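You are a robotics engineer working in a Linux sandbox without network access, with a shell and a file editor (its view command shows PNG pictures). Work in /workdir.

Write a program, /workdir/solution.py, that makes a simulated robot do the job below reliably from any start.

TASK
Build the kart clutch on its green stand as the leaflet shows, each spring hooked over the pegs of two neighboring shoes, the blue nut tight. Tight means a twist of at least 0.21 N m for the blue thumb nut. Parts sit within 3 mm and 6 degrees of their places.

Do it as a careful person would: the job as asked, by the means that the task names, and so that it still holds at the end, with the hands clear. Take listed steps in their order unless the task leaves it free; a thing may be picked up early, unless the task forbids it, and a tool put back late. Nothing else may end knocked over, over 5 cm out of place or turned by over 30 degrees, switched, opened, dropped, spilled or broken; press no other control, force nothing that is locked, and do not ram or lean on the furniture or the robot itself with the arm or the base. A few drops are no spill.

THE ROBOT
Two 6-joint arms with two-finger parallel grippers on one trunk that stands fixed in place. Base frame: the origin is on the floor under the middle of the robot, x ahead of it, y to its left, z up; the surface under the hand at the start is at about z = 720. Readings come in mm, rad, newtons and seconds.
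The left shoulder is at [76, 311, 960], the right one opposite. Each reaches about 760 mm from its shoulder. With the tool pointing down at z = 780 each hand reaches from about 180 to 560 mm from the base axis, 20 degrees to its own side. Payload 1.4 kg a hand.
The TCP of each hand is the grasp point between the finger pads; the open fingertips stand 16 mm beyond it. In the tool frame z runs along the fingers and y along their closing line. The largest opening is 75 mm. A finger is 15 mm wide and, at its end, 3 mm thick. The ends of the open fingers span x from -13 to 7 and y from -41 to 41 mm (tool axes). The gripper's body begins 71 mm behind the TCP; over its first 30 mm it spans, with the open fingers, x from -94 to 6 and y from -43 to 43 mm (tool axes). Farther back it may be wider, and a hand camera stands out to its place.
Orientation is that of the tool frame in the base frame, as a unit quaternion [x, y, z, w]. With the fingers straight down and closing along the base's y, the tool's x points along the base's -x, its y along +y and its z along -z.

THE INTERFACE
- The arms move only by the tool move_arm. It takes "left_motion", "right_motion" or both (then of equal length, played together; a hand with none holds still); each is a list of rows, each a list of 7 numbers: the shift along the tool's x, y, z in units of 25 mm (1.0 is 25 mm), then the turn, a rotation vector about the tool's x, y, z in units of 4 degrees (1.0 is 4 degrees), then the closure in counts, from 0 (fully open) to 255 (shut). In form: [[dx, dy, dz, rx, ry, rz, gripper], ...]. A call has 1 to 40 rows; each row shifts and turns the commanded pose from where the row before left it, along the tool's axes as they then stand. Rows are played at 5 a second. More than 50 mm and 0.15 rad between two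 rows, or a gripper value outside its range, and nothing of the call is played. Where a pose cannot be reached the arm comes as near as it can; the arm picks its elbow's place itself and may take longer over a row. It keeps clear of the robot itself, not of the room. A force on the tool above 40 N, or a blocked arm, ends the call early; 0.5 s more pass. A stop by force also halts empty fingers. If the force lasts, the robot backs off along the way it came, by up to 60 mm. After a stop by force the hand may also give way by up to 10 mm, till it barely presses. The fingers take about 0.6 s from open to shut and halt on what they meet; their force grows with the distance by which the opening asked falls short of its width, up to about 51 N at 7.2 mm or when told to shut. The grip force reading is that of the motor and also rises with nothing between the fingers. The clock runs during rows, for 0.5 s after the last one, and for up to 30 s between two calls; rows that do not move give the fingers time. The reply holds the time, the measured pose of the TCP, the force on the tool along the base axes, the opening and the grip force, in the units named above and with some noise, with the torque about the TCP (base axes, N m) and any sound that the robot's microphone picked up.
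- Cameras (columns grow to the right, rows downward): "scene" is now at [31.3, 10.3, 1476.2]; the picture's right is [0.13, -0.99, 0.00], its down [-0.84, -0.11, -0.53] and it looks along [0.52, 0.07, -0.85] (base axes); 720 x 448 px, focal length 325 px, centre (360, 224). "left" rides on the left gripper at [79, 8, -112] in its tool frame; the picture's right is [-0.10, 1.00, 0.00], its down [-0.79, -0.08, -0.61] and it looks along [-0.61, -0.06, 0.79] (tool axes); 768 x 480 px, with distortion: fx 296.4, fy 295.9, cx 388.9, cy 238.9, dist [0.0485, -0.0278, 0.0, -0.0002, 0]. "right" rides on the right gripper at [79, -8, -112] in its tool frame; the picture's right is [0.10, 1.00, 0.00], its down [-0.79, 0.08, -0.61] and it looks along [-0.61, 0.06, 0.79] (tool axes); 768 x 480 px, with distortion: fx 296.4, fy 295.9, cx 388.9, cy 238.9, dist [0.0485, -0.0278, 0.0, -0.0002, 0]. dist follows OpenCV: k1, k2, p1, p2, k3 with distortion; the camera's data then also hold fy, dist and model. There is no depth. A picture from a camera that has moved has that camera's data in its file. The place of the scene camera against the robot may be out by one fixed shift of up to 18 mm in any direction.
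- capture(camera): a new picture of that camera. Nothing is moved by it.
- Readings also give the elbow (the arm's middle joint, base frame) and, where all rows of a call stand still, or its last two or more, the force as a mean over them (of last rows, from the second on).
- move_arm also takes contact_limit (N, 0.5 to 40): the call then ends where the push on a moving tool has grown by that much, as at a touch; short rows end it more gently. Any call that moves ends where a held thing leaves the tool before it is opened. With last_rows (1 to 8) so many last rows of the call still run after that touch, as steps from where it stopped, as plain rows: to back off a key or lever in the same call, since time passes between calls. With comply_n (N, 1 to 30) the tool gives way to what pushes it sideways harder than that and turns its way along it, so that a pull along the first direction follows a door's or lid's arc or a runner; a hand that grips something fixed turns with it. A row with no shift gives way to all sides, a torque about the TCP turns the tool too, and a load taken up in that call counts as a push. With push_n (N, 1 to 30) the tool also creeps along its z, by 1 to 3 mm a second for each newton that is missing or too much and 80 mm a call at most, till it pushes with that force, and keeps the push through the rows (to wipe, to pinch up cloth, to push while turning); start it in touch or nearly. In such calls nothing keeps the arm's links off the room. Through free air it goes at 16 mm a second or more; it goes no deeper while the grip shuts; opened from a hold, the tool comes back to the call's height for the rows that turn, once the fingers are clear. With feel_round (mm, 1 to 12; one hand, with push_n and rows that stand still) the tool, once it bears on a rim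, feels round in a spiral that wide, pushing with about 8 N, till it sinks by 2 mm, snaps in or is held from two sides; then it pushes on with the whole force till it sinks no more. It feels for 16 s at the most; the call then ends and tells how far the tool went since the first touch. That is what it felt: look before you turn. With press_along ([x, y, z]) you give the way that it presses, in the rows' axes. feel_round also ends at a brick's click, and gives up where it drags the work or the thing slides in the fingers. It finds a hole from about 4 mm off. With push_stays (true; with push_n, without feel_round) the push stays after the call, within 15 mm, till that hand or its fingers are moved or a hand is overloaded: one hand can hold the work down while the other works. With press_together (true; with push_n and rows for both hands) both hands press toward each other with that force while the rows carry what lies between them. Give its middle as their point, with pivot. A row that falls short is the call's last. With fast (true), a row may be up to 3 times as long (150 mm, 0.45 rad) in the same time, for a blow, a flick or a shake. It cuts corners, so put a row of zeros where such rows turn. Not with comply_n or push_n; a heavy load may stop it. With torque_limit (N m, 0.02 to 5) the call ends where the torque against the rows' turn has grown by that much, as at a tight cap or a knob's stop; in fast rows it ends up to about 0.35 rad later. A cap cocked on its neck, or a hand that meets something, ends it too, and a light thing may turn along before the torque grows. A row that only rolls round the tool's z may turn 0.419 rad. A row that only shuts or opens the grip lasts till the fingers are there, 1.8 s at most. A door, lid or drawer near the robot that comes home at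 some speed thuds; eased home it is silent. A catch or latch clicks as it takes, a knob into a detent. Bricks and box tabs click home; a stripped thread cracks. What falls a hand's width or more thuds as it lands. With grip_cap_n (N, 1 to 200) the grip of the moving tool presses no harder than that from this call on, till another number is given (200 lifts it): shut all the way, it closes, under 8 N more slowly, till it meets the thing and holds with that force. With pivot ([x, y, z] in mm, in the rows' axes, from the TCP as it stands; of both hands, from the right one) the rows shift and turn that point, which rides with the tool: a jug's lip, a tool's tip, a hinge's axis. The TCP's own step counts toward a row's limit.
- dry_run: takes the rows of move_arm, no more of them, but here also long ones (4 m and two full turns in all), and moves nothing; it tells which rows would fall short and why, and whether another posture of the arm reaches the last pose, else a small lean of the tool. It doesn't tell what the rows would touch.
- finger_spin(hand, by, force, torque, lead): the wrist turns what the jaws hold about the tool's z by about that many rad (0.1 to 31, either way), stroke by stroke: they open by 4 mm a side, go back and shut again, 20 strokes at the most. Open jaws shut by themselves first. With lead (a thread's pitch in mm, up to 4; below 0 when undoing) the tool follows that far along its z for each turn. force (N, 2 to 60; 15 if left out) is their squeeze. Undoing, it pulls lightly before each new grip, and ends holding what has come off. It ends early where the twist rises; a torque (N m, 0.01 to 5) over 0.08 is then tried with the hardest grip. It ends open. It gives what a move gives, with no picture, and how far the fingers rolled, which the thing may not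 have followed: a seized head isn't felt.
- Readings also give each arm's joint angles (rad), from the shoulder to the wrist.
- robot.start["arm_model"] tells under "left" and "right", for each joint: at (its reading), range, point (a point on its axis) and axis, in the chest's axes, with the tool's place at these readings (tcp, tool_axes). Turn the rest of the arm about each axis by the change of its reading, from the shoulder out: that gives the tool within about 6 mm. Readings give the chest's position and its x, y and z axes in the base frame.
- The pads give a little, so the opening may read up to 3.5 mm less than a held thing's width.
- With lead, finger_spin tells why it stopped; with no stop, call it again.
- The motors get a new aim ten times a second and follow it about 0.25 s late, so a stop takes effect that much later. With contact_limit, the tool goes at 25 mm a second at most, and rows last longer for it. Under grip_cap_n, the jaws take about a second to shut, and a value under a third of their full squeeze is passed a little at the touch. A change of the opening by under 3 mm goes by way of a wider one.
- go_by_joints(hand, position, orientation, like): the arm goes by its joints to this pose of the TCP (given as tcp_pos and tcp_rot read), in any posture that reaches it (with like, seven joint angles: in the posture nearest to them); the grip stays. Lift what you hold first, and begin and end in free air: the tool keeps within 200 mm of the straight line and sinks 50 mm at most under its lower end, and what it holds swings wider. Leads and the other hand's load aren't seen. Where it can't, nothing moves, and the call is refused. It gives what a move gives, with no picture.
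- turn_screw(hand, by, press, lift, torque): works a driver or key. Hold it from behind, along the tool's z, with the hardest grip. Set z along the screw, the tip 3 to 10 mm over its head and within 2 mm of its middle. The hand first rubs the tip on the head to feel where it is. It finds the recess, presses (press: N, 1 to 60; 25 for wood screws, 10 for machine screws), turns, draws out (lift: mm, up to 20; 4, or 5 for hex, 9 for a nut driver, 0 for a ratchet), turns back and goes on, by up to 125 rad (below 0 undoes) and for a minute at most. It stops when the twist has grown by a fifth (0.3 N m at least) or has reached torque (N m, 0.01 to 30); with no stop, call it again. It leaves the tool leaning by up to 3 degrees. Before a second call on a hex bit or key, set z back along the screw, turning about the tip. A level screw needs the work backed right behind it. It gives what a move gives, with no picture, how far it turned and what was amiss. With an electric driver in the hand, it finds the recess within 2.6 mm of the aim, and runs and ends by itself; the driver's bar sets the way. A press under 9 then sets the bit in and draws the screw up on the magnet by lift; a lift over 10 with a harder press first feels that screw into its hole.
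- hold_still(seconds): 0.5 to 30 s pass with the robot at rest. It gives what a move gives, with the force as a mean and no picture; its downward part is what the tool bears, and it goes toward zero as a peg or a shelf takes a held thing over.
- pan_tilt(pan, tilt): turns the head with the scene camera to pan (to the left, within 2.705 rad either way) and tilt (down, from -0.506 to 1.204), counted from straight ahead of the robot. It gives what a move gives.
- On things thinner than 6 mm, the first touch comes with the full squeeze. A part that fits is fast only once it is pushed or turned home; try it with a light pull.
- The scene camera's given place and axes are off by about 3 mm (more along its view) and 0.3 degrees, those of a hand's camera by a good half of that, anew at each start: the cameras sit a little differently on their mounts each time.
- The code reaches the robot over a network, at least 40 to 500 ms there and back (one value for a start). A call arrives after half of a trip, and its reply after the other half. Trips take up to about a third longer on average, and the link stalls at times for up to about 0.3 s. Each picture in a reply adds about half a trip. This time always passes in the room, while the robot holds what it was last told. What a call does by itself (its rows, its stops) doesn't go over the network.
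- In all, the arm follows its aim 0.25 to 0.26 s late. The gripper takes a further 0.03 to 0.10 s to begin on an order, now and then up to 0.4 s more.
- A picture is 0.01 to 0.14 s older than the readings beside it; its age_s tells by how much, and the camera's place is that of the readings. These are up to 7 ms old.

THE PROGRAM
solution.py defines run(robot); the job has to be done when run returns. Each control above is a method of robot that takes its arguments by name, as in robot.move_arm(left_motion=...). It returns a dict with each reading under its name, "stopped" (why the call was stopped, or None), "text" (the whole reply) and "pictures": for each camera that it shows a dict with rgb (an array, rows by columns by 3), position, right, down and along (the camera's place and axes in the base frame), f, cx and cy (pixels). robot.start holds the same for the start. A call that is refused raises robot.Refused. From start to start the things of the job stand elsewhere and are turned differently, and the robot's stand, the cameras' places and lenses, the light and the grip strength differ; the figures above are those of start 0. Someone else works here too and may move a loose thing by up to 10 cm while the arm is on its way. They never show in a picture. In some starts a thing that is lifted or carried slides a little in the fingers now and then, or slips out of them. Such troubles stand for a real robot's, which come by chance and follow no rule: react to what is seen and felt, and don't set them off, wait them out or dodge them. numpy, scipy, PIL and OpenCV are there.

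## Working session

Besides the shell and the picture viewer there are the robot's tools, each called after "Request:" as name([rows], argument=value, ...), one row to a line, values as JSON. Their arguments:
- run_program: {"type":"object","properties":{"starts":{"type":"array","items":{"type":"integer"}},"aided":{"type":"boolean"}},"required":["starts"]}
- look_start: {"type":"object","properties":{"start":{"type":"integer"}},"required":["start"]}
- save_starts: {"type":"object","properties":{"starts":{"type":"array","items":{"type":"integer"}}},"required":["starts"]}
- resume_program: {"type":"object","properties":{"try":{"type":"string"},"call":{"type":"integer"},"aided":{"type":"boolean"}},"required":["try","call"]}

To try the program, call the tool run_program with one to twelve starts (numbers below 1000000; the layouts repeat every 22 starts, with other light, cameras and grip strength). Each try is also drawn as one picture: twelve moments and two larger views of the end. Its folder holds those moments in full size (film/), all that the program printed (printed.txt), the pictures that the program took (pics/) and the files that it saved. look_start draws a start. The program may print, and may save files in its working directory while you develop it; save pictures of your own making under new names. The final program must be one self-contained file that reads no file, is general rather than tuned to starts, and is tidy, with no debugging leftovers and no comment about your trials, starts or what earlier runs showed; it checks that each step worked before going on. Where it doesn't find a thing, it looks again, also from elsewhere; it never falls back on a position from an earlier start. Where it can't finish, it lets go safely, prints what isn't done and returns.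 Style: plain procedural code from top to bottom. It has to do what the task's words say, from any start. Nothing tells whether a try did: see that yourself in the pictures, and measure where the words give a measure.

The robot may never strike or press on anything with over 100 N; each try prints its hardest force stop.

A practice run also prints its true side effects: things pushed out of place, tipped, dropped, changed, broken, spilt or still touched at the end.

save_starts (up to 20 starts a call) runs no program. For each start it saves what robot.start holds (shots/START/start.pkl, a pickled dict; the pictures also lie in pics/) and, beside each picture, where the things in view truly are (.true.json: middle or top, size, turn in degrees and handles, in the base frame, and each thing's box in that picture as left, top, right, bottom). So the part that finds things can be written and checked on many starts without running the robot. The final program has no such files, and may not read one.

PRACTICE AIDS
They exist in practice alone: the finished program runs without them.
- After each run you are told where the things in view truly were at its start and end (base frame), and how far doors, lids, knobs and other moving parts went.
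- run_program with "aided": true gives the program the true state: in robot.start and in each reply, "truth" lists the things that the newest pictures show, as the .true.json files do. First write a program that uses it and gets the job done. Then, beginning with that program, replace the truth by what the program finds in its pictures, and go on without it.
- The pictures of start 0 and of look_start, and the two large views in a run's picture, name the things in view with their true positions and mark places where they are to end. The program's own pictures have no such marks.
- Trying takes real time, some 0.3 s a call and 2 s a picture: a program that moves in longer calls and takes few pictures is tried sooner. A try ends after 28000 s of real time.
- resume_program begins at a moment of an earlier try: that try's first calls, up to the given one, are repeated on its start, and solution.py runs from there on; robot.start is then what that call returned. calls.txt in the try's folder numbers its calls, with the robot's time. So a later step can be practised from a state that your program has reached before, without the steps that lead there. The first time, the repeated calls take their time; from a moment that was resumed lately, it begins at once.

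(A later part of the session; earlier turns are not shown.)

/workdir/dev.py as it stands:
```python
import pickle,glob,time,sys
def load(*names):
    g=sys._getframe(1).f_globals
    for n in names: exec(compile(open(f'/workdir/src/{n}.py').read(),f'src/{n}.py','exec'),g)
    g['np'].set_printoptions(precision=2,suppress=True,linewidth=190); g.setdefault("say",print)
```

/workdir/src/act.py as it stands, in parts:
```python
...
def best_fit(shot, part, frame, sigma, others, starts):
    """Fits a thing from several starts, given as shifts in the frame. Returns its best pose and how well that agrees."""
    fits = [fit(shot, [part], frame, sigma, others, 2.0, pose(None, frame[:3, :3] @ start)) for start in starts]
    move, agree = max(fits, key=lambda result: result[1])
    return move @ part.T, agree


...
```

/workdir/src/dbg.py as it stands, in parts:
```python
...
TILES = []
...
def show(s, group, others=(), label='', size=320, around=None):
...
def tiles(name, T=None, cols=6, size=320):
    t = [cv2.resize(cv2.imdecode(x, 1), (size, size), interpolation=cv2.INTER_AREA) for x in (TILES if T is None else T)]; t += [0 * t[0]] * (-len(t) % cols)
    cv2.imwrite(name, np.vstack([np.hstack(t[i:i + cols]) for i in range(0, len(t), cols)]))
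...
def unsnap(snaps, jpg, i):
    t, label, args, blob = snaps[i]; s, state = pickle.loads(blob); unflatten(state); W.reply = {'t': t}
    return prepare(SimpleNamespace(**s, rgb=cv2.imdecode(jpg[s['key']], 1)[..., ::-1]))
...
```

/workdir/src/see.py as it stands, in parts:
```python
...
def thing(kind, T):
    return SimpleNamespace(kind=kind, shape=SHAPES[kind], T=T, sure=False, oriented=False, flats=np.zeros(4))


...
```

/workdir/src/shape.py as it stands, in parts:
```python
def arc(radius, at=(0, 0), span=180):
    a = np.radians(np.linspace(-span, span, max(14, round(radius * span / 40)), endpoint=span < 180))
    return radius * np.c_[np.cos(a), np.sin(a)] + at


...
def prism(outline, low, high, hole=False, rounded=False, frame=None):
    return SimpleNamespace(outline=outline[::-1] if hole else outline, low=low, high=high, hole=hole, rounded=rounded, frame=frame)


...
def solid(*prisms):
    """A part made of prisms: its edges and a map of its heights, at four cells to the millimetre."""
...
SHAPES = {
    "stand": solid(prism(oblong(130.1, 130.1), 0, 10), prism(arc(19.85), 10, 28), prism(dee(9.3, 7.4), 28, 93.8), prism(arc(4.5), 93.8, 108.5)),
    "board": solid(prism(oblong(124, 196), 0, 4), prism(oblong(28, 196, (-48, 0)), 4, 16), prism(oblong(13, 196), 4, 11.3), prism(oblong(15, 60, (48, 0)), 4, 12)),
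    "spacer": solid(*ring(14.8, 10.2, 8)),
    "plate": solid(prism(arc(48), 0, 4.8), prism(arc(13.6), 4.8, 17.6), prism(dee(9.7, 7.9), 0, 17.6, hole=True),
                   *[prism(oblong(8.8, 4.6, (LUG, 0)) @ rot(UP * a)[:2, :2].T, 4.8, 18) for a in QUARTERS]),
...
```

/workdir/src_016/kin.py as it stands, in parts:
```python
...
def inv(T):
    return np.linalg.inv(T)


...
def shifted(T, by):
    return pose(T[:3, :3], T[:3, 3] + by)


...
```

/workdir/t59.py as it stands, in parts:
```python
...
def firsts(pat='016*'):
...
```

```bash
        if any(part is other for other in W.built):
            measure_stand(shot)
        elif 0 < track(shot, part, 0) < FOUND:
            raise missing(part)
        T = stance(part) @ plan.G
        move(hand, shifted(T, aim - 4 * grip.touch * UP), 5, free=not grip.touch and not aim.any())
        frame = tip_frame(T)
        x, y, z = apply(inv(frame) @ tool(hand), TIP)
        say("  down", np.array([x, y, z]))  #D
        if abs(x) < 3 and abs(y) < grip.gape / 2 - 1.5 and (z < 1.5 if grip.touch else abs(z) < 2.2):
            break
        aim -= 0.6 * frame[:3, :3] @ np.clip([x, y, max(z, 0) if grip.touch else z], -4, 4) + 1e-6
    return T


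def grip_part(plan):
    """Shuts the fingers on a part and works out how it sits between them."""
    hand, part, grip = plan.hand, plan.part, plan.grip
    arm = W.arm[hand]
    set_grip(hand, grip.width + grip.gape)
    T = reach_down(plan)
    set_grip(hand, 0)
    x, y, z = apply(inv(tip_frame(T)) @ tool(hand), TIP)
    say("  grip", arm.opening, grip.width, W.reply[hand + "_grasp_force"], np.array([x, y, z]))  #D
    if not gripping(hand, grip.width):
        set_grip(hand, grip.width + grip.gape)
        raise missing(part)
    if not upright(part) and part.T[:3, 2] @ T[:3, 2] > 0:
        part.T = part.T @ pose(rot([math.pi, 0, 0]), [0, 0, part.shape.height])
    arm.grasp = inv(part.T) @ shifted(T, tip_frame(T)[:3, :3] @ [x, 0, 0 if grip.touch and z < 1.5 else z])


def pick(plan):
    """Takes a loose part."""
    hand, part = plan.hand, plan.part
    arm = W.arm[hand]
    W.tried.append((hand, stance(part) @ plan.G))
    travel(hand, shifted(stance(part) @ plan.G, 30 * UP))
    shot = shoot(hand)
    if track(shot, part, 8) < FOUND:
        raise missing(part)
    for other in without(neighbours(part, 60), *W.built):
        track(shot, other, 0)
    grip_part(plan)
    arm.held, arm.hold, arm.tilt, arm.standing, arm.direct, arm.mountable = part, plan.grip, plan.tilt, upright(part), plan.direct, plan.grip.final
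    W.things = without(W.things, part)
    measure_held(hand, shoot(hand), fresh=True)
    arm.load = 9.81 * KINDS[part.kind].mass
    move(hand, shifted(tool(hand), 25 * UP), 10)
    W.tried.pop()


def let_go(hand, opening):
    arm = W.arm[hand]
    part = carried(hand)
    arm.held, arm.load = None, 0.0
    W.things.append(part)
    set_grip(hand, opening)
    return part


def set_down(hand, T):
    """Puts the held part on the bench."""
    arm = W.arm[hand]
    T = shifted(T, max(0, -arm.hold.floor) * UP)
    travel(hand, T)
    move(hand, shifted(T, 6 * UP))
    move(hand, shifted(T, -4 * UP), 5, free=False)
    say("  set down", apply(tool(hand), TIP) - apply(T, TIP))  #D
    part = let_go(hand, arm.hold.width + 12)
    if upright(part):
        part.T = turn(heading(part.T[:, 0]), np.r_[part.T[:2, 3], TABLE])
    move(hand, shifted(tool(hand), 25 * UP), 10)
''')
open('src/fix.py','w').write('''SPOTS = np.stack(np.meshgrid(*[np.linspace(-6, 6, 41)] * 2, indexing="ij"), -1)


def mounted(*kinds):
    return [part for part in W.built if part.kind in kinds]


def adjust(shot, group, sigma, play, others, turns=(0,)):
    """Fits mounted parts, as one, within the play (shift, turn) that the first of them has on its seat."""
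    first = group[0]
    fits = [fit(shot, group, first.T, [sigma[0], sigma[0], 1e-3, 1e-5, 1e-5, sigma[1]], without(others, *group), 2.0, first.T @ turn(a) @ inv(first.T)) for a in turns]
    move, agree = max(fits, key=lambda result: result[1])
    if agree > 0.3:
        seat = seat_pose(STEP[first.kind], first.place)
        off = inv(seat) @ move @ first.T
        move = seat @ turn(np.clip(heading(off[:, 0]), -play[1], play[1]), np.r_[np.clip(off[:2, 3], -play[0], play[0]), 0]) @ inv(first.T)
        for part in group:
            part.T = move @ part.T


def measure_stand(shot):
    """Fits the stand with all that is on it to a picture, then the plate and the shoes as long as they can be seen."""
    snap("stand", shot)  #D
    stand = W.built[0]
    others = [carried(hand) for hand in SIDE if W.arm[hand].held] + without(neighbours(stand, 120), *W.built)
    frame = turn(heading(stand.T[:, 0]), np.r_[apply(stand.T, [0, 0, 60])[:2], TABLE + 60])
    level = shifted(frame, -60 * UP) @ inv(stand.T)
    move, agree = fit(shot, [thing(part.kind, level @ part.T) for part in W.built], frame, [3, 3, 0.2, 0.002, 0.002, 0.01], others, 4.0)
    if agree > 0.25:
        for part in W.built:
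            part.T = move @ level @ part.T
    if mounted("plate") and not mounted("guard"):
        turns = np.radians([0, -2, 2, -4, 4, -6, 6][:3 if mounted("shoe") else 7])
        adjust(shot, mounted("plate", "shoe", "weight", "spring"), (1e-3, 0.03), (0, 0.15), others + W.built, turns)
        for shoe in mounted("shoe"):
            adjust(shot, [shoe] + [part for part in mounted("weight") if part.place == shoe.place], (0.6, 0.03), (0.9, 0.09), others + W.built)
    change = inv(frame) @ move @ frame  #D
    say("  stand", "%.2f" % agree, stand.T[:3, 3], change[:3, 3], np.degrees(rotvec(change[:3, :3])), "yaws", np.degrees([askew(p)[1] for p in mounted("plate", "shoe")]).round(1), np.array([askew(p)[0] for p in mounted("shoe")]).round(1))  #D
    show(shot, W.built, others, "stand %.2f" % agree, 640)  #D


def goal(plan, rise, aside=(0, 0), spin=0.0):
    """The tool's pose that has the held part so far above its seat."""
    return shifted(seat_pose(plan.step, plan.place) @ turn(plan.turn + spin), np.r_[aside, rise]) @ W.arm[plan.hand].grasp


def offset(plan):
    return carried(plan.hand).T[:3, 3] - seat_pose(plan.step, plan.place)[:3, 3]


def look(plan):
    """Measures the seat and the held part. Tells whether the part has slid."""
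    shot = shoot(plan.hand)
    measure_stand(shot)
    return measure_held(plan.hand, shot)


def approach(plan):
    """Brings the held part to just above where it has to go on."""
    travel(plan.hand, goal(plan, plan.step.depth + 6))
    for rise in (17, 6):
        move(plan.hand, goal(plan, plan.step.depth + rise), 8)
        look(plan)


def likeliest(plan, misses):
    """The shift at which the held part most likely goes on, given the places where it has borne on a rim.
    A picture tells least along the line of sight, and the height of these touches tells how far it was out that way."""
    ray = carried(plan.hand).T[:3, 3] - apply(tool(plan.hand), W.mount[plan.hand][:3, 3])
    slant = ray[:2] / -ray[2]
    high = np.percentile([miss[2] for miss in misses], 25) - plan.step.depth if misses else 0.0
    away = SPOTS + 0.5 * np.clip(high, -4, 4) * slant
    spread = 0.85 ** 2 * np.eye(2) + 1.2 ** 2 * np.outer(slant, slant)
    belief = (1 + np.einsum("ijk,kl,ijl->ij", away, np.linalg.inv(spread), away) / 4) ** -3
    for miss in misses:
        belief *= 1 - 0.75 * np.exp(-((SPOTS - miss[:2]) ** 2).sum(-1) / 1.1)
    return SPOTS.reshape(-1, 2)[cv2.GaussianBlur(belief, (0, 0), 3).argmax()]


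def engage(plan):
    """Lowers the held part until it goes on; where it bears on a rim, lifts it and tries elsewhere."""
    hand, depth, misses = plan.hand, plan.step.depth, []
    for k in range(30):
        aside = likeliest(plan, misses)
        if k:
            move(hand, goal(plan, depth + 13, aside), 8, free=False)
            move(hand, goal(plan, depth + 5, aside), 3)
        if k % 3 == 2 and look(plan):
            misses = []
        before = offset(plan)
        move(hand, goal(plan, max(depth - 11, -6), aside), 3, free=False)
        after = offset(plan)
        say("  peck", aside, before - depth * UP, after - depth * UP)  #D
        if after[2] < max(depth - 5.5, 1.3):
            return True
        misses.append(after if np.linalg.norm(after[:2] - before[:2]) < 3.5 else np.r_[before[:2], after[2]])
    return False


def slide(plan):
    """Slides the held part down to its seat, rocking it where it sticks."""
    for _ in range(4):
        move(plan.hand, goal(plan, plan.drop or -6), 6, free=False)
        here = offset(plan)[2]
        say("  slid", offset(plan), plan.drop)  #D
        if here < plan.drop + 2.5:
            return True
        drive(plan.hand, [angles(plan.hand, goal(plan, here - 8, 4 * np.array([math.cos(a), math.sin(a)]))) for a in np.arange(14) * 0.9], free=False)
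        say("  wiggled", offset(plan))  #D
    return offset(plan)[2] < plan.drop + 6


def release(plan, rise=0.0):
    """Lets go of the held part at its seat and lifts the hand off it."""
    part = let_go(plan.hand, W.arm[plan.hand].hold.width + 5)
    part.T, part.place = shifted(seat_pose(plan.step, plan.place) @ turn(plan.turn), rise * UP), plan.place
    W.built.append(part)
    move(plan.hand, shifted(tool(plan.hand), 25 * UP), 10, free=False)
    return part


def seated(hand, part):
    """Looks, from other sides too if need be, whether a part sits on its seat. Returns that, and where else it was seen."""
    elsewhere, depth = None, STEP[part.kind].depth
    for shot in itertools.chain([shoot(hand)], itertools.islice(inspect(middle(part), 170), 2)):
        measure_stand(shot)
        snap("seated", shot, hand)  #D
        frame, others = pose(None, middle(part)), without(W.built, part)
        T, agree = best_fit(shot, part, frame, [1, 1, 1.5, 0.04, 0.04, 0.03], others, [(0, 0, 0)])
        off = np.linalg.norm(middle(thing(part.kind, T)) - middle(part))
        say("  seated %.2f" % agree, middle(thing(part.kind, T)) - middle(part), "tilt %.1f" % math.degrees(math.acos(T[2, 2])))  #D
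        show(shot, [thing(part.kind, T)], others, "seated %s %.2f" % (part.kind, agree))  #D
        for rise in np.arange(3.5, depth + 4, 3.5) if agree < 0.6 else ():
            raised = thing(part.kind, shifted(part.T, rise * UP))
            P, better = best_fit(shot, raised, shifted(frame, rise * UP), [0.7, 0.7, 2, 0.04, 0.04, 0.03], others, [(0, 0, 0)])
            if better > agree + 0.1:
                T, agree, off = P, better, np.linalg.norm(middle(thing(part.kind, P)) - middle(part))
                say("  raised %.2f" % agree, off)  #D
        if agree > 0.35 and off < 2.6 and T[2, 2] > math.cos(0.09):
            return True, None
        elsewhere = T if agree > 0.45 else elsewhere
    return False, elsewhere


def mount(plan):
    """Brings the held part to its seat, lets go of it and checks that it sits there."""
    hand, this = plan.hand, plan.step
    arm = W.arm[hand]
    approach(plan)
    if not (engage(plan) and slide(plan)):
        move(hand, goal(plan, this.depth + 25), 8, free=False)
        arm.mountable = False
        for part in (arm.held, W.built[0]) if this.kind == "plate" else ():
            part.oriented, part.flats[0] = False, part.flats[0] - 0.15
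        raise Setback("the %s does not go on" % this.kind)
    part = release(plan)
    home, elsewhere = seated(hand, part)
    if not home:
        W.built = without(W.built, part)
        if elsewhere is None:
            raise missing(part)
        part.T = turn(heading(elsewhere[:, 0]), elsewhere[:3, 3])
        raise Setback("the %s has not gone home" % this.kind)


def askew(part):
    """How far a mounted part is shifted sideways and turned from its place on the stand."""
    off = inv(W.built[0].T @ STEP[part.kind].places[part.place]) @ part.T
    return off[1, 3], heading(off[:, 0])


def crookedness(shoe):
    shift, angle = askew(shoe)
    return max(abs(shift) / 3, abs(angle) / math.radians(6))


def set_straight(plan):
    """Grips a mounted shoe by its pegs and draws it, and the plate with it, to its place."""
    hand, shoe = plan.hand, plan.part
    arm = W.arm[hand]
    travel(hand, shifted(shoe.T @ plan.G, 30 * UP))
    measure_stand(shoot(hand))
    grip_part(plan)
    place = W.built[0].T @ STEP["shoe"].places[shoe.place]
    beyond = 0.0
    try:
        for _ in range(7):
            move(hand, place @ pose(None, [0, beyond, -1]) @ arm.grasp, 2, free=False)
            off = inv(place) @ tool(hand) @ inv(arm.grasp)
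            say("  drawn", beyond, off[:3, 3], "%.1f" % math.degrees(heading(off[:, 0])))  #D
            if abs(off[1, 3]) < 0.7:
                break
            beyond = np.clip((beyond if beyond * off[1, 3] < 0 else 0) - 1.2 * off[1, 3], -12, 12)
        move(hand, tool(hand), free=False)
    finally:
        set_grip(hand, plan.grip.width + 6)
    expected = place @ turn(0, (0, np.clip(off[1, 3], -3, 3), 0))
    lug = askew(mounted("plate")[0])[1] * LUG
    drawn = W.built[0].T @ turn((np.clip(lug, off[1, 3] - 1, off[1, 3] + 1) - lug) / LUG) @ inv(W.built[0].T)
    for part in mounted("plate", "shoe", "weight"):
        part.T = drawn @ part.T
    shoe.T = expected
    for weight in mounted("weight"):
        weight.T = seat_pose(STEP["weight"], weight.place)
    move(hand, shifted(tool(hand), 25 * UP), 10, free=False)
    measure_stand(shoot(hand))


def straighten():
    """The plate and the shoes have play: sets them square on the stand."""
    for _ in range(9):
        for shot in itertools.islice(inspect(apply(W.built[0].T, [0, 0, 59]), 190), 1):
            measure_stand(shot)
            measure_stand(shot)
        shoes = sorted([shoe for shoe in mounted("shoe") if crookedness(shoe) > 0.5], key=crookedness, reverse=True)
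        plan = next((plan for plan in (taking(shoe, [], {}, holds=MOUNTED_SHOE_HOLDS) for shoe in shoes) if plan.hand), None)
        say("straighten", np.array([crookedness(shoe) for shoe in mounted("shoe")]), plan and (plan.part.place, plan.hand, math.degrees(plan.tilt), plan.cost))  #D
        if not plan:
            break
        set_straight(plan)
    if max(map(crookedness, mounted("shoe"))) > 1:
        raise Setback("the shoes do not sit square")
    return True
''')
open('src/nut.py','w').write('''PITCH = 1.5
# The twist read at the wrist includes up to 0.2 N m of the joints' friction.
TIGHT = 0.5


def strokes(hand, G):
    """How to turn the nut with the tool at G in its frame: the cost, the turn at which a stroke begins, and its length."""
    seat = shifted(seat_pose(STEP["nut"], 0), 5 * UP)
    costs = np.array([strain(hand, seat @ turn(-a) @ G, 0.5) for a in AROUND])
    return min((np.roll(costs, -k)[:n + 1].max() - 0.4 * n, -AROUND[k], AROUND[n]) for k in range(len(AROUND)) for n in range(1, 9))


def stroke(hand, axis, angle, **options):
    """Swings the tool about an upright axis, given as a frame."""
    T = inv(axis) @ tool(hand)
    return drive(hand, [angles(hand, axis @ turn(angle * s) @ T) for s in eased(0, abs(angle), 1)], free=False, **options)


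def start_nut(plan):
    """Sets the nut on the thread and turns it until a light pull shows that it has caught."""
    hand, depth, misses = plan.hand, plan.step.depth, []
    _, plan.turn, length = strokes(hand, W.arm[hand].grasp)
    say("strokes", math.degrees(plan.turn), math.degrees(length))  #D
    for _ in range(8):
        approach(plan)
        aside = likeliest(plan, misses)
        move(hand, goal(plan, depth - 8, aside), 3, free=False)
        misses.append(offset(plan))
        path = [angles(hand, goal(plan, misses[-1][2] - 4, aside, -length * s)) for s in eased(0, length, 1)]
        drive(hand, path, free=False, torque_limit=0.15)
        low = offset(plan)[2]
        move(hand, shifted(tool(hand), 8 * UP), 3, free=False)
        say("  nut", misses[-1], "low %.1f" % low, "pulled", offset(plan))  #D
        if offset(plan)[2] < low + 3.5:
            move(hand, tool(hand), free=False)
            release(plan, depth - 2.5)
            return
    W.arm[hand].mountable = False
    raise Setback("the nut does not catch the thread")


def nip(hand, axis):
    """Turns on in small steps with the hardest grip. Tells whether the nut has come to a stop under enough twist."""
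    set_grip(hand, 0, grip_cap_n=200)
    firm = 0
    for _ in range(10):
        before = tool(hand)  #D
        drive(hand, [angles(hand, axis @ turn(-0.045) @ inv(axis) @ tool(hand))], free=False)
        say("  nip went %.4f" % -rotvec(tool(hand)[:3, :3] @ before[:3, :3].T)[2], W.reply[hand + "_wrist_torque"], (inv(axis) @ tool(hand))[:3, 3], W.arm[hand].opening, sounds())  #D
        firm = firm + 1 if W.reply[hand + "_wrist_torque"][2] > TIGHT else 0
        if firm == 2:
            return True
    return False


def tighten():
    """Runs the nut down, stroke by stroke, with a light grip that slips before it can do harm, then makes it tight."""
    nut, grip = mounted("nut")[0], HOLDS["nut"][0]
    options = [(hand, tilt, shifted(grip_pose(grip, 0, tilt), 1.5 * UP)) for hand in SIDE for tilt in TILTS[[0, 1, 3, 5]]]
    hand, _, G = min(options, key=lambda option: strokes(option[0], option[2])[0] + (option[1] / 0.3) ** 2)
    _, begin, length = strokes(hand, G)
    say("tighten", hand, math.degrees(_), math.degrees(begin), math.degrees(length))  #D
    travel(hand, seat_pose(STEP["nut"], 0) @ turn(begin) @ G)
    set_grip(hand, grip.width + grip.gape)
    tight = False
    for _ in range(math.ceil(60 / length)):
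        measure_stand(shoot(hand))
        axis = seat_pose(STEP["nut"], 0)
        move(hand, axis @ turn(begin) @ G, 6)
        try:
            set_grip(hand, 0, grip_cap_n=15)
            if not gripping(hand, grip.width):
                raise Setback("the fingers do not find the nut")
            ran = stroke(hand, axis, -length, torque_limit=0.08)
            say("  stroke", ran, W.reply[hand + "_wrist_torque"], (inv(axis) @ tool(hand) @ inv(G))[:3, 3], W.arm[hand].opening, sounds())  #D
            tight = (not ran or W.reply[hand + "_wrist_torque"][2] > 0.22) and nip(hand, axis)
        finally:
            set_grip(hand, grip.width + grip.gape, grip_cap_n=200)
        turned = (begin - heading((inv(axis) @ tool(hand) @ inv(G))[:, 0]) + 1) % (2 * math.pi) - 1
        nut.T = shifted(axis, 0 if tight else max(0, nut.T[2, 3] - axis[2, 3] - PITCH * turned / (2 * math.pi)) * UP)
        if tight:
            break
        drive(hand, [angles(hand, axis @ turn(begin - turned * (1 - s)) @ G) for s in eased(0, abs(turned), 1)])
    move(hand, shifted(tool(hand), 25 * UP), 10)
    if not (tight and seated(hand, nut)[0]):
        raise Setback("the nut is not tight on its seat")
    return True
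''')
s=open('src/job.py').read()
head=s[:s.index('def seek(name):')]
open('src/job.py','w').write(head+'''def check(part):
    """Looks closely whether a thing is about where it is thought to be."""
    shots = list(itertools.islice(inspect(middle(part), 190), 2))
    if shots:
        locate(shots, part, 15, 0.5)
    say("seek", part.kind, part.T[:3, 3], part.sure)  #D
    return part.sure


def seek(name):
    """Looks for the things whose places are not known, until one of this kind is found."""
    known, false = lacking()[name], []
    if any(check(part) for part in W.things if part.kind == name and not part.sure):
        return
    for shot in wide_views():
        for part in spot(shot, lacking(), [part for part in W.things if part.sure] + false)[0]:
            W.things = [other for other in W.things if other.sure or other.kind != part.kind] + [part]
            false += [part] * (not check(part))
        if lacking().get(name, 0) < known:
            W.things = [part for part in W.things if part.sure or part.kind in lacking()]
            return
    raise Setback("the %s cannot be found" % name)


def deliver(hand, seats):
    """Mounts the held part, or sets it down where it can be taken better."""
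    arm = W.arm[hand]
    plan = mounting(hand, arm.hold, arm.grasp, seats, 0.0 if arm.direct else 1.0) if arm.mountable else SimpleNamespace(cost=math.inf)
    if plan.cost + (arm.tilt / 0.6) ** 2 < (math.inf if arm.direct else 6 + 2 * W.relays):
        say("mount", arm.held.kind, plan.place, "cost %.1f" % plan.cost, "psi %.0f" % (math.degrees(heading(goal(plan, 0)[:, 1])) - 90))  #D
        start_nut(plan) if plan.step.kind == "nut" else mount(plan)
        W.relays, W.tried = 0, []
    else:
        say("relay", arm.held.kind, plan.cost)  #D
        W.relays += 1
        set_down(hand, relay(hand, seats))
        if W.relays > 5:
            raise Setback("no way is found to hold the %s for its seat" % seats[0].step.kind)


def advance(this):
    """Does the next thing that a step of the leaflet needs. Tells whether the step is done."""
    checkpoint(this)  #D
    holding = [hand for hand, arm in W.arm.items() if arm.held]
    parts = [part for part in without(W.things, *W.built) if part.kind == this.kind]
    if holding:
        deliver(holding[0], open_seats(this))
    elif this.kind in lacking():
        seek(this.kind)
    elif not W.built[0].oriented:
        orient(W.built[0])
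    elif this.kind == "plate" and not parts[0].oriented:
        orient(parts[0])
    else:
        plan = choose([part for part in parts if part.sure], open_seats(this))
        if not plan.hand:
            raise missing(parts[0])
        say("pick", this.kind, plan.part.T[:3, 3], plan.hand, "w", plan.grip.width, "tilt %.0f way %.0f cost %.1f" % (math.degrees(plan.tilt), math.degrees(heading(-plan.G[:, 0])), plan.cost))  #D
        pick(plan)
    return not open_seats(this)


def persist(patience, action, *arguments):
    """Repeats an action until it tells that its work is done, through so many setbacks."""
    while True:
        try:
            if action(*arguments):
                return
        except Setback as trouble:
            say("SETBACK", trouble)  #D
            patience -= 1
            if patience < 0:
                raise


def begin():
    """Calibrates the arms and finds the things."""
    shots = survey()
    W.robot.pan_tilt(pan=0.1, tilt=1.0)
    first_look(shots, shoot("scene"))
    if "stand" in lacking():
        seek("stand")
    W.built = [part for part in W.things if part.kind == "stand"]
    return True


def withdraw():
    """Puts down what is still held and takes both hands clear."""
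    for hand, arm in W.arm.items():
        try:
            if arm.held:
                set_down(hand, relay(hand, []))
            park(hand)
        except (Setback, W.robot.Refused) as trouble:
            print("The %s hand could not be taken clear: %s." % (hand, trouble))


def run(robot):
    robot = harness(robot)  #D
    wake(robot)
    left = [this.kind for this in STEPS] + ["tightening"]
    try:
        persist(1, begin)
        for this in STEPS:
            persist(4 + len(this.places), advance, this)
            if this.kind == "weight":
                persist(2, straighten)
            left.remove(this.kind)
        persist(2, tighten)
        print("The clutch is built and the nut is tight.")
    except (Setback, robot.Refused) as trouble:
        print("Stopped, because %s. Not done: %s." % (trouble, ", ".join(left)))
    withdraw()
''')
sub('dbg',('LABELS = []\n','''LABELS = []
def sounds(): return [l for l in W.reply["text"].split("\\n") if not l.startswith(("left", "right", "chest", "head", "t:"))]
'''))
s=open('mk.sh').read().replace('plan act job','plan act fix nut job');open('mk.sh','w').write(s)
EOF
./mk.sh && python3 -m pyflakes solution.py 2>/dev/null | head; cat > t60.py <<'EOF'
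import pickle
from dev import *
load('kin','cal','shape','hand','see','find','mot','know','plan','act','fix','dbg')
say=snap=lambda *a,**k:None
S,J=pickle.load(open('runs/016_start1/snaps.pkl','rb'));unsnap(S,J,0)
R=pickle.load(open('g/firsts.pkl','rb'))
for kind in ('bush','weight','washer','spacer'):
    print(kind)
    for c in R[kind]:
        if kind=='weight' and c['tilt']<0: continue
        part=thing(kind,c['T'])
        T,a=best_fit(c['shot'],part,c['frame'],[1.5,.5,.2,.003,.003,1e-3],(),[(x,0,0) for x in (0,-2.5,2.5)])
        D=inv(c['frame'])@T@inv(part.T)@c['frame']
        p2=thing(kind,T)
        still=fit(c['shot'],[p2],c['frame'],[.15,.15,.1,1e-3,1e-3,1e-3],(),1.0)[1]
        T2,a2=best_fit(c['shot'],p2,c['frame'],[.5,.3,3,.005,.03,1e-3],(),[(0,0,z) for z in (0,2.5,-2.5,-5)])
        D2=inv(c['frame'])@T2@inv(T)@c['frame']
        print('  ',c['name'],'t%.0f'%c['tilt'],c['g'],'%.2f'%a,D[:3,3],'| %.2f %.2f'%(still,a2),D2[:3,3],np.degrees(rotvec(D2[:3,:3]))[1].round(1))
        if kind in('bush','washer'): show(c['shot'],[p2],(),'%s %.2f'%(c['name'],a))
tiles('v/a.png',cols=6,size=300)
EOF
python3 t60.py
```

```text
bush
   start1 1255 t12 [ 2.16 -0.56  1.97] 0.59 [ 0.25  0.02 -0.05] | 0.59 0.75 [ 0.08 -0.06 -1.09] -1.9
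   start11 992 t12 [0.9  0.12 2.3 ] 0.55 [ 0.37 -0.17  0.15] | 0.54 0.72 [ 0.76 -0.17 -2.15] -1.4
   start11 1220 t12 [ 1.17 -0.29  1.06] 0.64 [ 1.16 -0.35 -0.41] | 0.65 0.69 [ 0.65 -0.03 -0.71] -0.3
   start11 1452 t12 [1.21 0.08 1.52] 0.65 [ 1.32 -0.39 -0.35] | 0.65 0.70 [ 0.54 -0.03 -0.51] -0.6
   start11 1685 t12 [ 0.61 -0.18  1.  ] 0.66 [ 1.07 -0.24 -0.42] | 0.66 0.71 [ 0.4  -0.03 -0.39] -0.8
   start14 1523 t12 [0.1  0.45 0.07] 0.54 [ 0.03 -0.01 -0.09] | 0.54 0.71 [ 0.99 -0.13 -0.46] -1.7
   start2 1412 t12 [ 1.27 -1.56  1.49] 0.67 [ 0.82 -0.17 -0.35] | 0.68 0.71 [ 0.64 -0.1  -0.78] -0.3
   start5 1525 t24 [-0.18 -2.84 -3.83] 0.76 [0.63 0.41 0.15] | 0.76 0.79 [-0.65 -0.02  0.53] -0.9
weight
   start1 578 t12 [-0.2  -0.72  0.36] 0.85 [ 1.24 -0.24  0.03] | 0.85 0.94 [ 0.18 -0.06 -1.  ] -2.3
   start1 634 t36 [3.34 0.39 3.14] 0.91 [1.77 0.03 0.07] | 0.91 0.91 [-0.03  0.01  0.04] 0.1
   start1 695 t36 [3.16 1.44 4.06] 0.88 [2.75 0.14 0.05] | 0.88 0.89 [ 0.02  0.02 -0.06] -0.9
   start1 819 t0 [1.93 0.68 1.24] 0.74 [ 0.44 -0.17  0.01] | 0.74 0.90 [ 0.12 -0.09 -1.12] -1.7
   start11 503 t12 [ 2.3  -0.32  0.72] 0.66 [2.4  0.44 0.04] | 0.69 0.77 [ 0.28 -0.   -1.75] -3.9
   start11 547 t12 [0.37 1.74 0.31] 0.75 [ 2.01 -0.2   0.05] | 0.74 0.90 [ 0.3  -0.03 -1.63] -3.4
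   start11 599 t45 [-0.31 -0.98  0.33] 0.90 [4.66 0.26 0.13] | 0.90 0.92 [0.1  0.04 0.  ] -0.9
   start11 674 t45 [-0.09  1.88  0.75] 0.91 [0.68 0.7  0.14] | 0.92 0.92 [-0.03  0.02  0.02] 0.8
   start14 690 t12 [1.43 1.66 1.75] 0.91 [2.74 0.47 0.05] | 0.91 0.95 [ 0.09  0.04 -0.74] -2.0
   start14 799 t12 [-1.55 -1.21 -0.35] 0.83 [1.82 0.47 0.05] | 0.83 0.93 [ 0.17  0.09 -1.13] -2.7
   start14 1098 t12 [ 1.28 -0.84  0.11] 0.79 [2.88 0.14 0.06] | 0.79 0.93 [ 0.12 -0.03 -1.1 ] -3.0
   start14 1155 t36 [ 2.15 -0.08  4.32] 0.85 [3.31 0.93 0.1 ] | 0.85 0.86 [ 0.03  0.04 -0.  ] -0.7
   start17 1090 t24 [ 1.38  1.5  -0.01] 0.85 [3.2  0.39 0.05] | 0.85 0.94 [ 0.28  0.08 -0.86] -3.0
   start2 842 t0 [1.3  0.04 2.04] 0.75 [ 1.15 -0.09  0.01] | 0.71 0.86 [0.03 0.04 0.98] 2.0
   start2 890 t24 [ 1.07 -0.73  0.85] 0.85 [2.52 0.11 0.01] | 0.85 0.92 [ 0.26  0.07 -1.06] -4.1
   start2 938 t24 [-0.41 -1.27  0.83] 0.83 [ 0.64  0.35 -0.02] | 0.83 0.86 [ 0.09  0.02 -0.24] -1.0
   start2 980 t36 [2.4  1.76 4.21] 0.86 [-0.02 -0.33  0.01] | 0.86 0.88 [ 0.18  0.07 -0.43] -3.3
   start5 1022 t24 [2.36 3.1  2.24] 0.60 [4.37 0.34 0.08] | 0.61 0.87 [0.31 0.11 0.48] -3.8
   start5 1077 t36 [1.24 1.5  2.69] 0.86 [-0.2  -0.18 -0.02] | 0.85 0.89 [ 0.17  0.06 -0.33] -2.6
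   start5 1126 t45 [-0.42  1.29  0.07] 0.88 [0.26 0.6  0.04] | 0.88 0.90 [0.02 0.01 0.03] 0.9
   start5 1169 t12 [ 2.04 -1.08  0.2 ] 0.83 [ 1.98 -0.23  0.04] | 0.84 0.93 [ 0.17 -0.05 -0.93] -2.2
washer
   start1 1516 t36 [-1.32 -1.13  0.24] 0.82 [2.72 0.54 0.  ] | 0.81 0.83 [ 0.06 -0.   -0.06] 0.2
   start14 1716 t24 [ 2.37 -1.66  0.39] 0.62 [1.7  0.03 0.15] | 0.62 0.63 [-0.05 -0.05  0.1 ] -0.4
   start3 176 t24 [-3.25 -0.37 -2.88] 0.76 [1.82 0.29 0.11] | 0.76 0.76 [-0.14 -0.01  0.11] -0.0
   start4 193 t12 [ 0.78 -1.19 -0.44] 0.48 [ 3.1  -0.26 -0.08] | 0.52 0.72 [0.25 0.3  0.16] 2.6
   start5 1741 t24 [ 1.56 -0.58  1.31] 0.69 [ 2.66  0.17 -0.12] | 0.69 0.70 [ 0.08  0.02 -0.09] 0.6
spacer
   start1 151 t24 [ 2.5  -0.95  0.  ] 0.66 [ 1.43 -0.1  -0.2 ] | 0.66 0.72 [ 0.5   0.03 -0.65] 1.1
   start11 164 t36 [ 3.87 -0.67  2.98] 0.49 [-1.07  0.27 -0.13] | 0.50 0.50 [ 0.3  -0.01 -0.13] -0.2
   start14 168 t12 [-2.38  0.32  0.69] 0.68 [-0.29 -0.01 -0.01] | 0.68 0.68 [-0.04  0.    0.03] 0.1
   start17 161 t24 [-0.65  0.53  0.64] 0.56 [ 0.34 -0.09 -0.14] | 0.57 0.59 [ 0.41 -0.02 -0.38] 0.2
   start2 155 t0 [-0.17 -1.44  2.06] 0.64 [-0.62 -0.09 -0.1 ] | 0.64 0.67 [ 1.09 -0.14 -2.06] -1.6
   start5 154 t12 [-0.62 -0.33  0.84] 0.66 [ 0.26 -0.27 -0.05] | 0.67 0.71 [ 0.63 -0.09 -1.39] 2.1
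```

View /workdir/v/a.png

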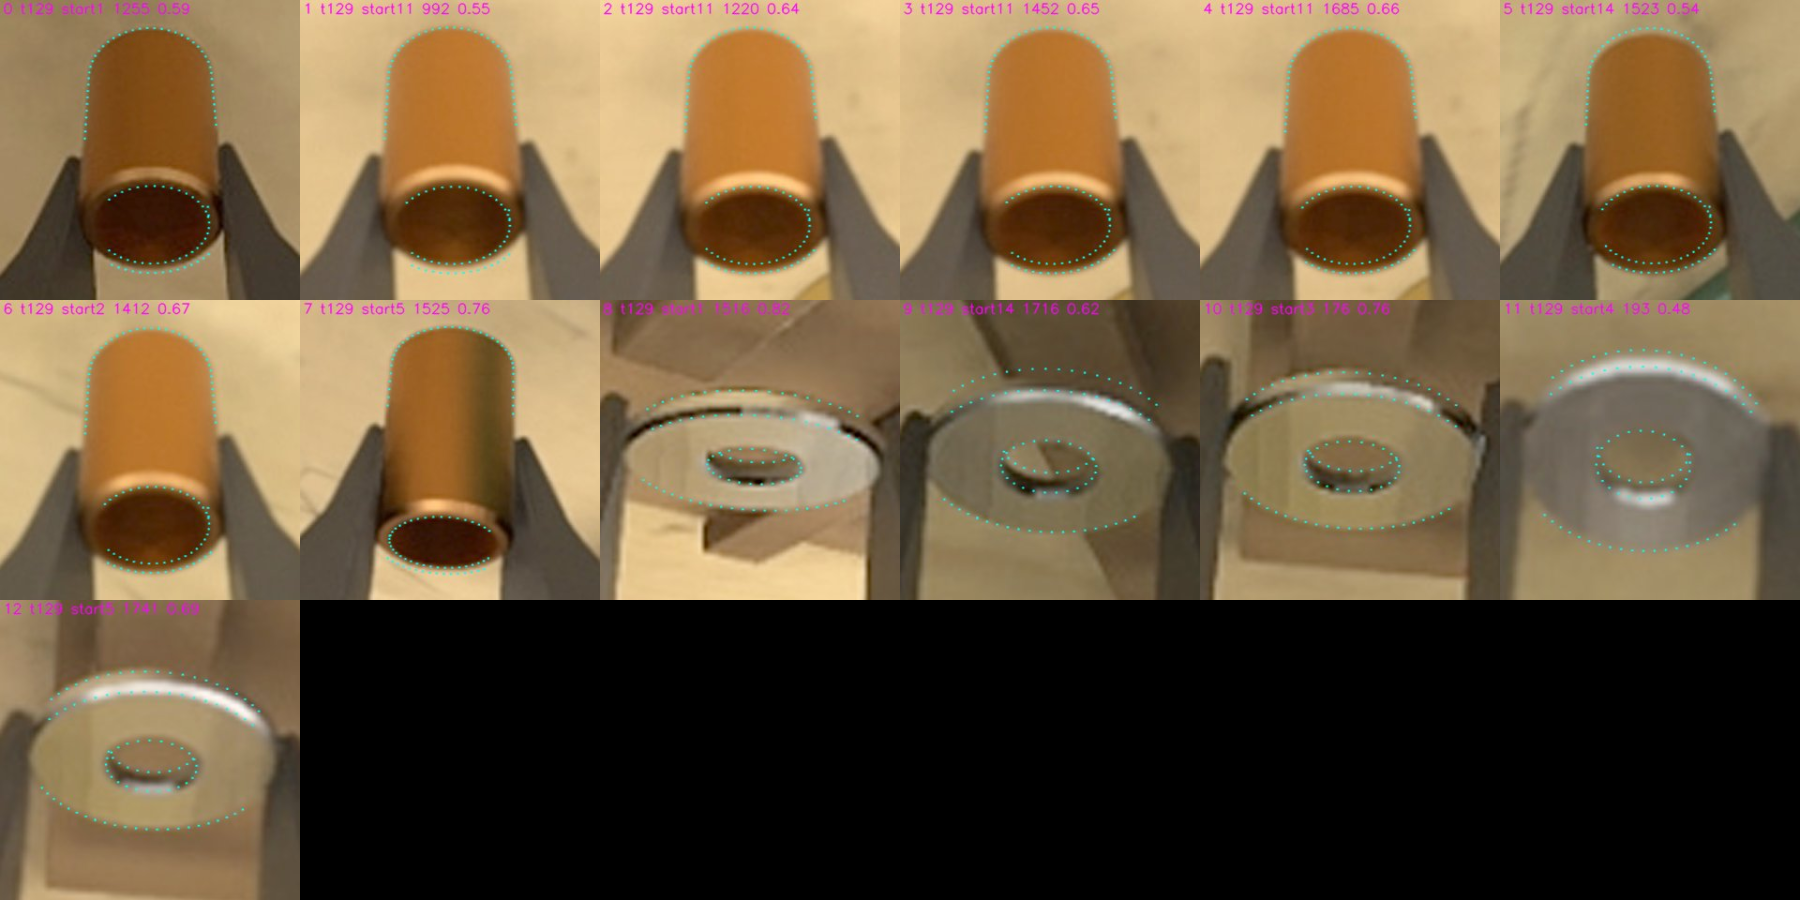

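```bash
cd /workdir && cat > t61.py <<'EOF'
import pickle,sys
from dev import *
load('kin','cal','shape','hand','see','find','mot','know','plan','act','fix','dbg')
say=snap=lambda *a,**k:None
S,J=pickle.load(open('runs/016_start1/snaps.pkl','rb'));unsnap(S,J,0)
R=pickle.load(open('g/firsts.pkl','rb'))
MAKE={'weight':(lambda r,lo,hi:solid(prism(arc(r),lo,hi,rounded=bool(RD))),[4.4,0,25]),
 'bush':(lambda r,lo,hi,ri,hh:solid(prism(arc(r),lo,hi,rounded=bool(RD)),prism(arc(ri),0,hh,hole=True)),[12.35,0,40,9.7,40]),
 'washer':(lambda r,lo,hi,ri,hl,hh:solid(prism(arc(r),lo,hi,rounded=bool(RD)),prism(arc(ri),hl,hh,hole=True)),[14.7,.5,2.3,5.5,.5,2.3]),
 'spacer':(lambda r,lo,hi,ri,hl,hh:solid(prism(arc(r),lo,hi,rounded=bool(RD)),prism(arc(ri),hl,hh,hole=True)),[14.8,0,8,10.2,0,8])}
def score(kind,p,verbose=False):
    SHAPES[kind]=MAKE[kind][0](*p);O=[]
    for c in R[kind]:
        if kind=='weight' and c['tilt']<0: continue
        part=thing(kind,c.get('T2',c['T']))
        T,a=best_fit(c['shot'],part,c['frame'],[1.5,.5,.2,.003,.003,1e-3],(),[(x,0,0) for x in (0,-2.5,2.5)][:3 if verbose else 1])
        D=inv(c['frame'])@T@inv(c['T'])@c['frame'];O.append([a,D[0,3]])
        if verbose: c['T2']=shifted(c['T'],c['frame'][:3,0]*D[0,3]); show(c['shot'],[thing(kind,T)],(),'%s %.2f'%(c['name'],a))
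    if verbose: print(kind,RD,np.array(p),np.mean(O,0),np.std(O,0))
    return np.mean(O,0)[0]
for kind in sys.argv[1].split(','):
  for RD in (0,1):
    p=list(MAKE[kind][1]);TILES.clear();best=score(kind,p,True)
    for st in (.5,.25,.25):
        for i in range(len(p)):
            for s in (st,-st):
                while True:
                    q=list(p);q[i]+=s*(.5 if i in(0,3) else 1)
                    v=score(kind,q) if q[2]>q[1]+.3 and (len(q)<6 or q[5]>q[4]+.3) else 0
                    if v<=best+.002: break
                    p,best=q,v
    TILES.clear();score(kind,p,True);tiles(f'v/{kind}{RD}.png',TILES[:12],6,300)
EOF
python3 t61.py weight,washer & python3 t61.py bush,spacer; wait
```

```text
weight 0 [ 4.4  0.  25. ] [0.82 1.93] [0.08 1.33]
weight 0 [ 4.28  1.25 24.5 ] [0.9  0.42] [0.05 1.74]
weight 1 [ 4.4  0.  25. ] [0.85 2.  ] [0.06 1.63]
weight 1 [ 4.4  0.  23.5] [0.91 2.09] [0.06 1.65]
washer 0 [14.7  0.5  2.3  5.5  0.5  2.3] [0.69 2.78] [0.05 0.63]
washer 0 [14.57 -0.5   2.3   5.75  0.    2.3 ] [0.73 3.38] [0.06 0.62]
washer 1 [14.7  0.5  2.3  5.5  0.5  2.3] [0.69 3.34] [0.03 0.83]
washer 1 [14.32  1.25  2.8   5.75  0.    2.55] [0.78 2.59] [0.07 0.59]
bush 0 [12.35  0.   40.    9.7  40.  ] [0.63 0.46] [0.03 0.37]
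bush 0 [12.35  1.5  39.5  10.95 41.  ] [ 0.9  -0.05] [0.04 0.45]
bush 1 [12.35  0.   40.    9.7  40.  ] [0.63 0.73] [0.07 0.46]
bush 1 [12.35  1.5  39.75  9.95 40.  ] [ 0.73 -0.02] [0.03 0.55]
spacer 0 [14.8  0.   8.  10.2  0.   8. ] [0.62 0.01] [0.07 0.8 ]
spacer 0 [14.18  0.    8.   10.2   0.5   7.75] [ 0.76 -0.71] [0.09 0.82]
spacer 1 [14.8  0.   8.  10.2  0.   8. ] [ 0.62 -0.16] [0.06 0.65]
spacer 1 [14.05  0.    8.   10.2   0.5   8.  ] [ 0.77 -0.92] [0.06 0.73]
```

```bash
cd /workdir && grep -h "pick washer" runs/016*/log.txt; python3 - <<'EOF'
import json,glob,collections
seen=collections.defaultdict(list)
for f in sorted(glob.glob('shots/*/*.true.json')+glob.glob('shots/*/pics/*.true.json')):
    d=json.load(open(f))
    d=d if isinstance(d,list) else d.get('things',d)
    for x in d:
        seen[x['name']].append((f.split('/')[1],x))
for k,v in seen.items():
    print(k,len(v),collections.Counter((x['centre'][2],tuple(x['size'])) for _,x in v).most_common(4))
print([(s,x['centre']) for k in seen if 'washer' in k for s,x in seen[k]])
EOF
```

```text
1494 pick washer [ 489.03 -239.8   730.65] right w 29.4 tilt 36 way 15 cost 2.0
1692 pick washer [ 404.88 -415.7   732.26] right w 29.4 tilt 24 way 345 cost 1.3
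 154 pick washer [ 437.15 -338.89  731.41] right w 29.4 tilt 24 way 0 cost 0.8
 136 pick washer [ 484.52 -436.22  732.  ] right w 29.4 tilt 12 way 345 cost 0.5
 182 pick washer [ 440.19 -493.53  718.71] right w 29.4 tilt 12 way 330 cost 1.6
1719 pick washer [ 491.55 -348.41  730.8 ] right w 29.4 tilt 24 way 0 cost 1.3
black spacer 60 [((724.0, (30.0, 30.0, 8.0)), 60)]
drive plate 60 [((729.0, (96.0, 96.0, 18.0)), 60)]
clutch shoe 240 [((732.0, (32.0, 64.0, 24.0)), 240)]
brass weight 204 [((732.0, (9.0, 9.0, 25.0)), 186), ((736.0, (9.0, 9.0, 25.0)), 12), ((725.0, (9.0, 9.0, 25.0)), 6)]
red spring 237 [((735.0, (45.0, 8.0, 8.0)), 237)]
bronze bush 60 [((740.0, (25.0, 25.0, 40.0)), 60)]
gold grease guard 60 [((725.0, (92.0, 92.0, 10.0)), 60)]
clutch drum 27 [((745.0, (106.0, 106.0, 50.0)), 27)]
thrust washer 9 [((733.0, (30.0, 30.0, 3.0)), 9)]
blue thumb nut 3 [((728.0, (32.0, 32.0, 16.0)), 3)]
[('17', [544.0, -421.0, 733.0]), ('17', [544.0, -421.0, 733.0]), ('17', [544.0, -421.0, 733.0]), ('2', [483.0, -279.0, 733.0]), ('2', [483.0, -279.0, 733.0]), ('2', [483.0, -279.0, 733.0]), ('9', [490.0, -393.0, 733.0]), ('9', [490.0, -393.0, 733.0]), ('9', [490.0, -393.0, 733.0])]
```

```bash
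cd /workdir && python3 -c "
import cv2,numpy as np
cv2.imwrite('v/a.png',np.vstack([cv2.imread(f'v/{n}.png')[:300] for n in ('weight0','weight1','washer1','bush0','spacer0')]))"
```

```text
(no output)
```

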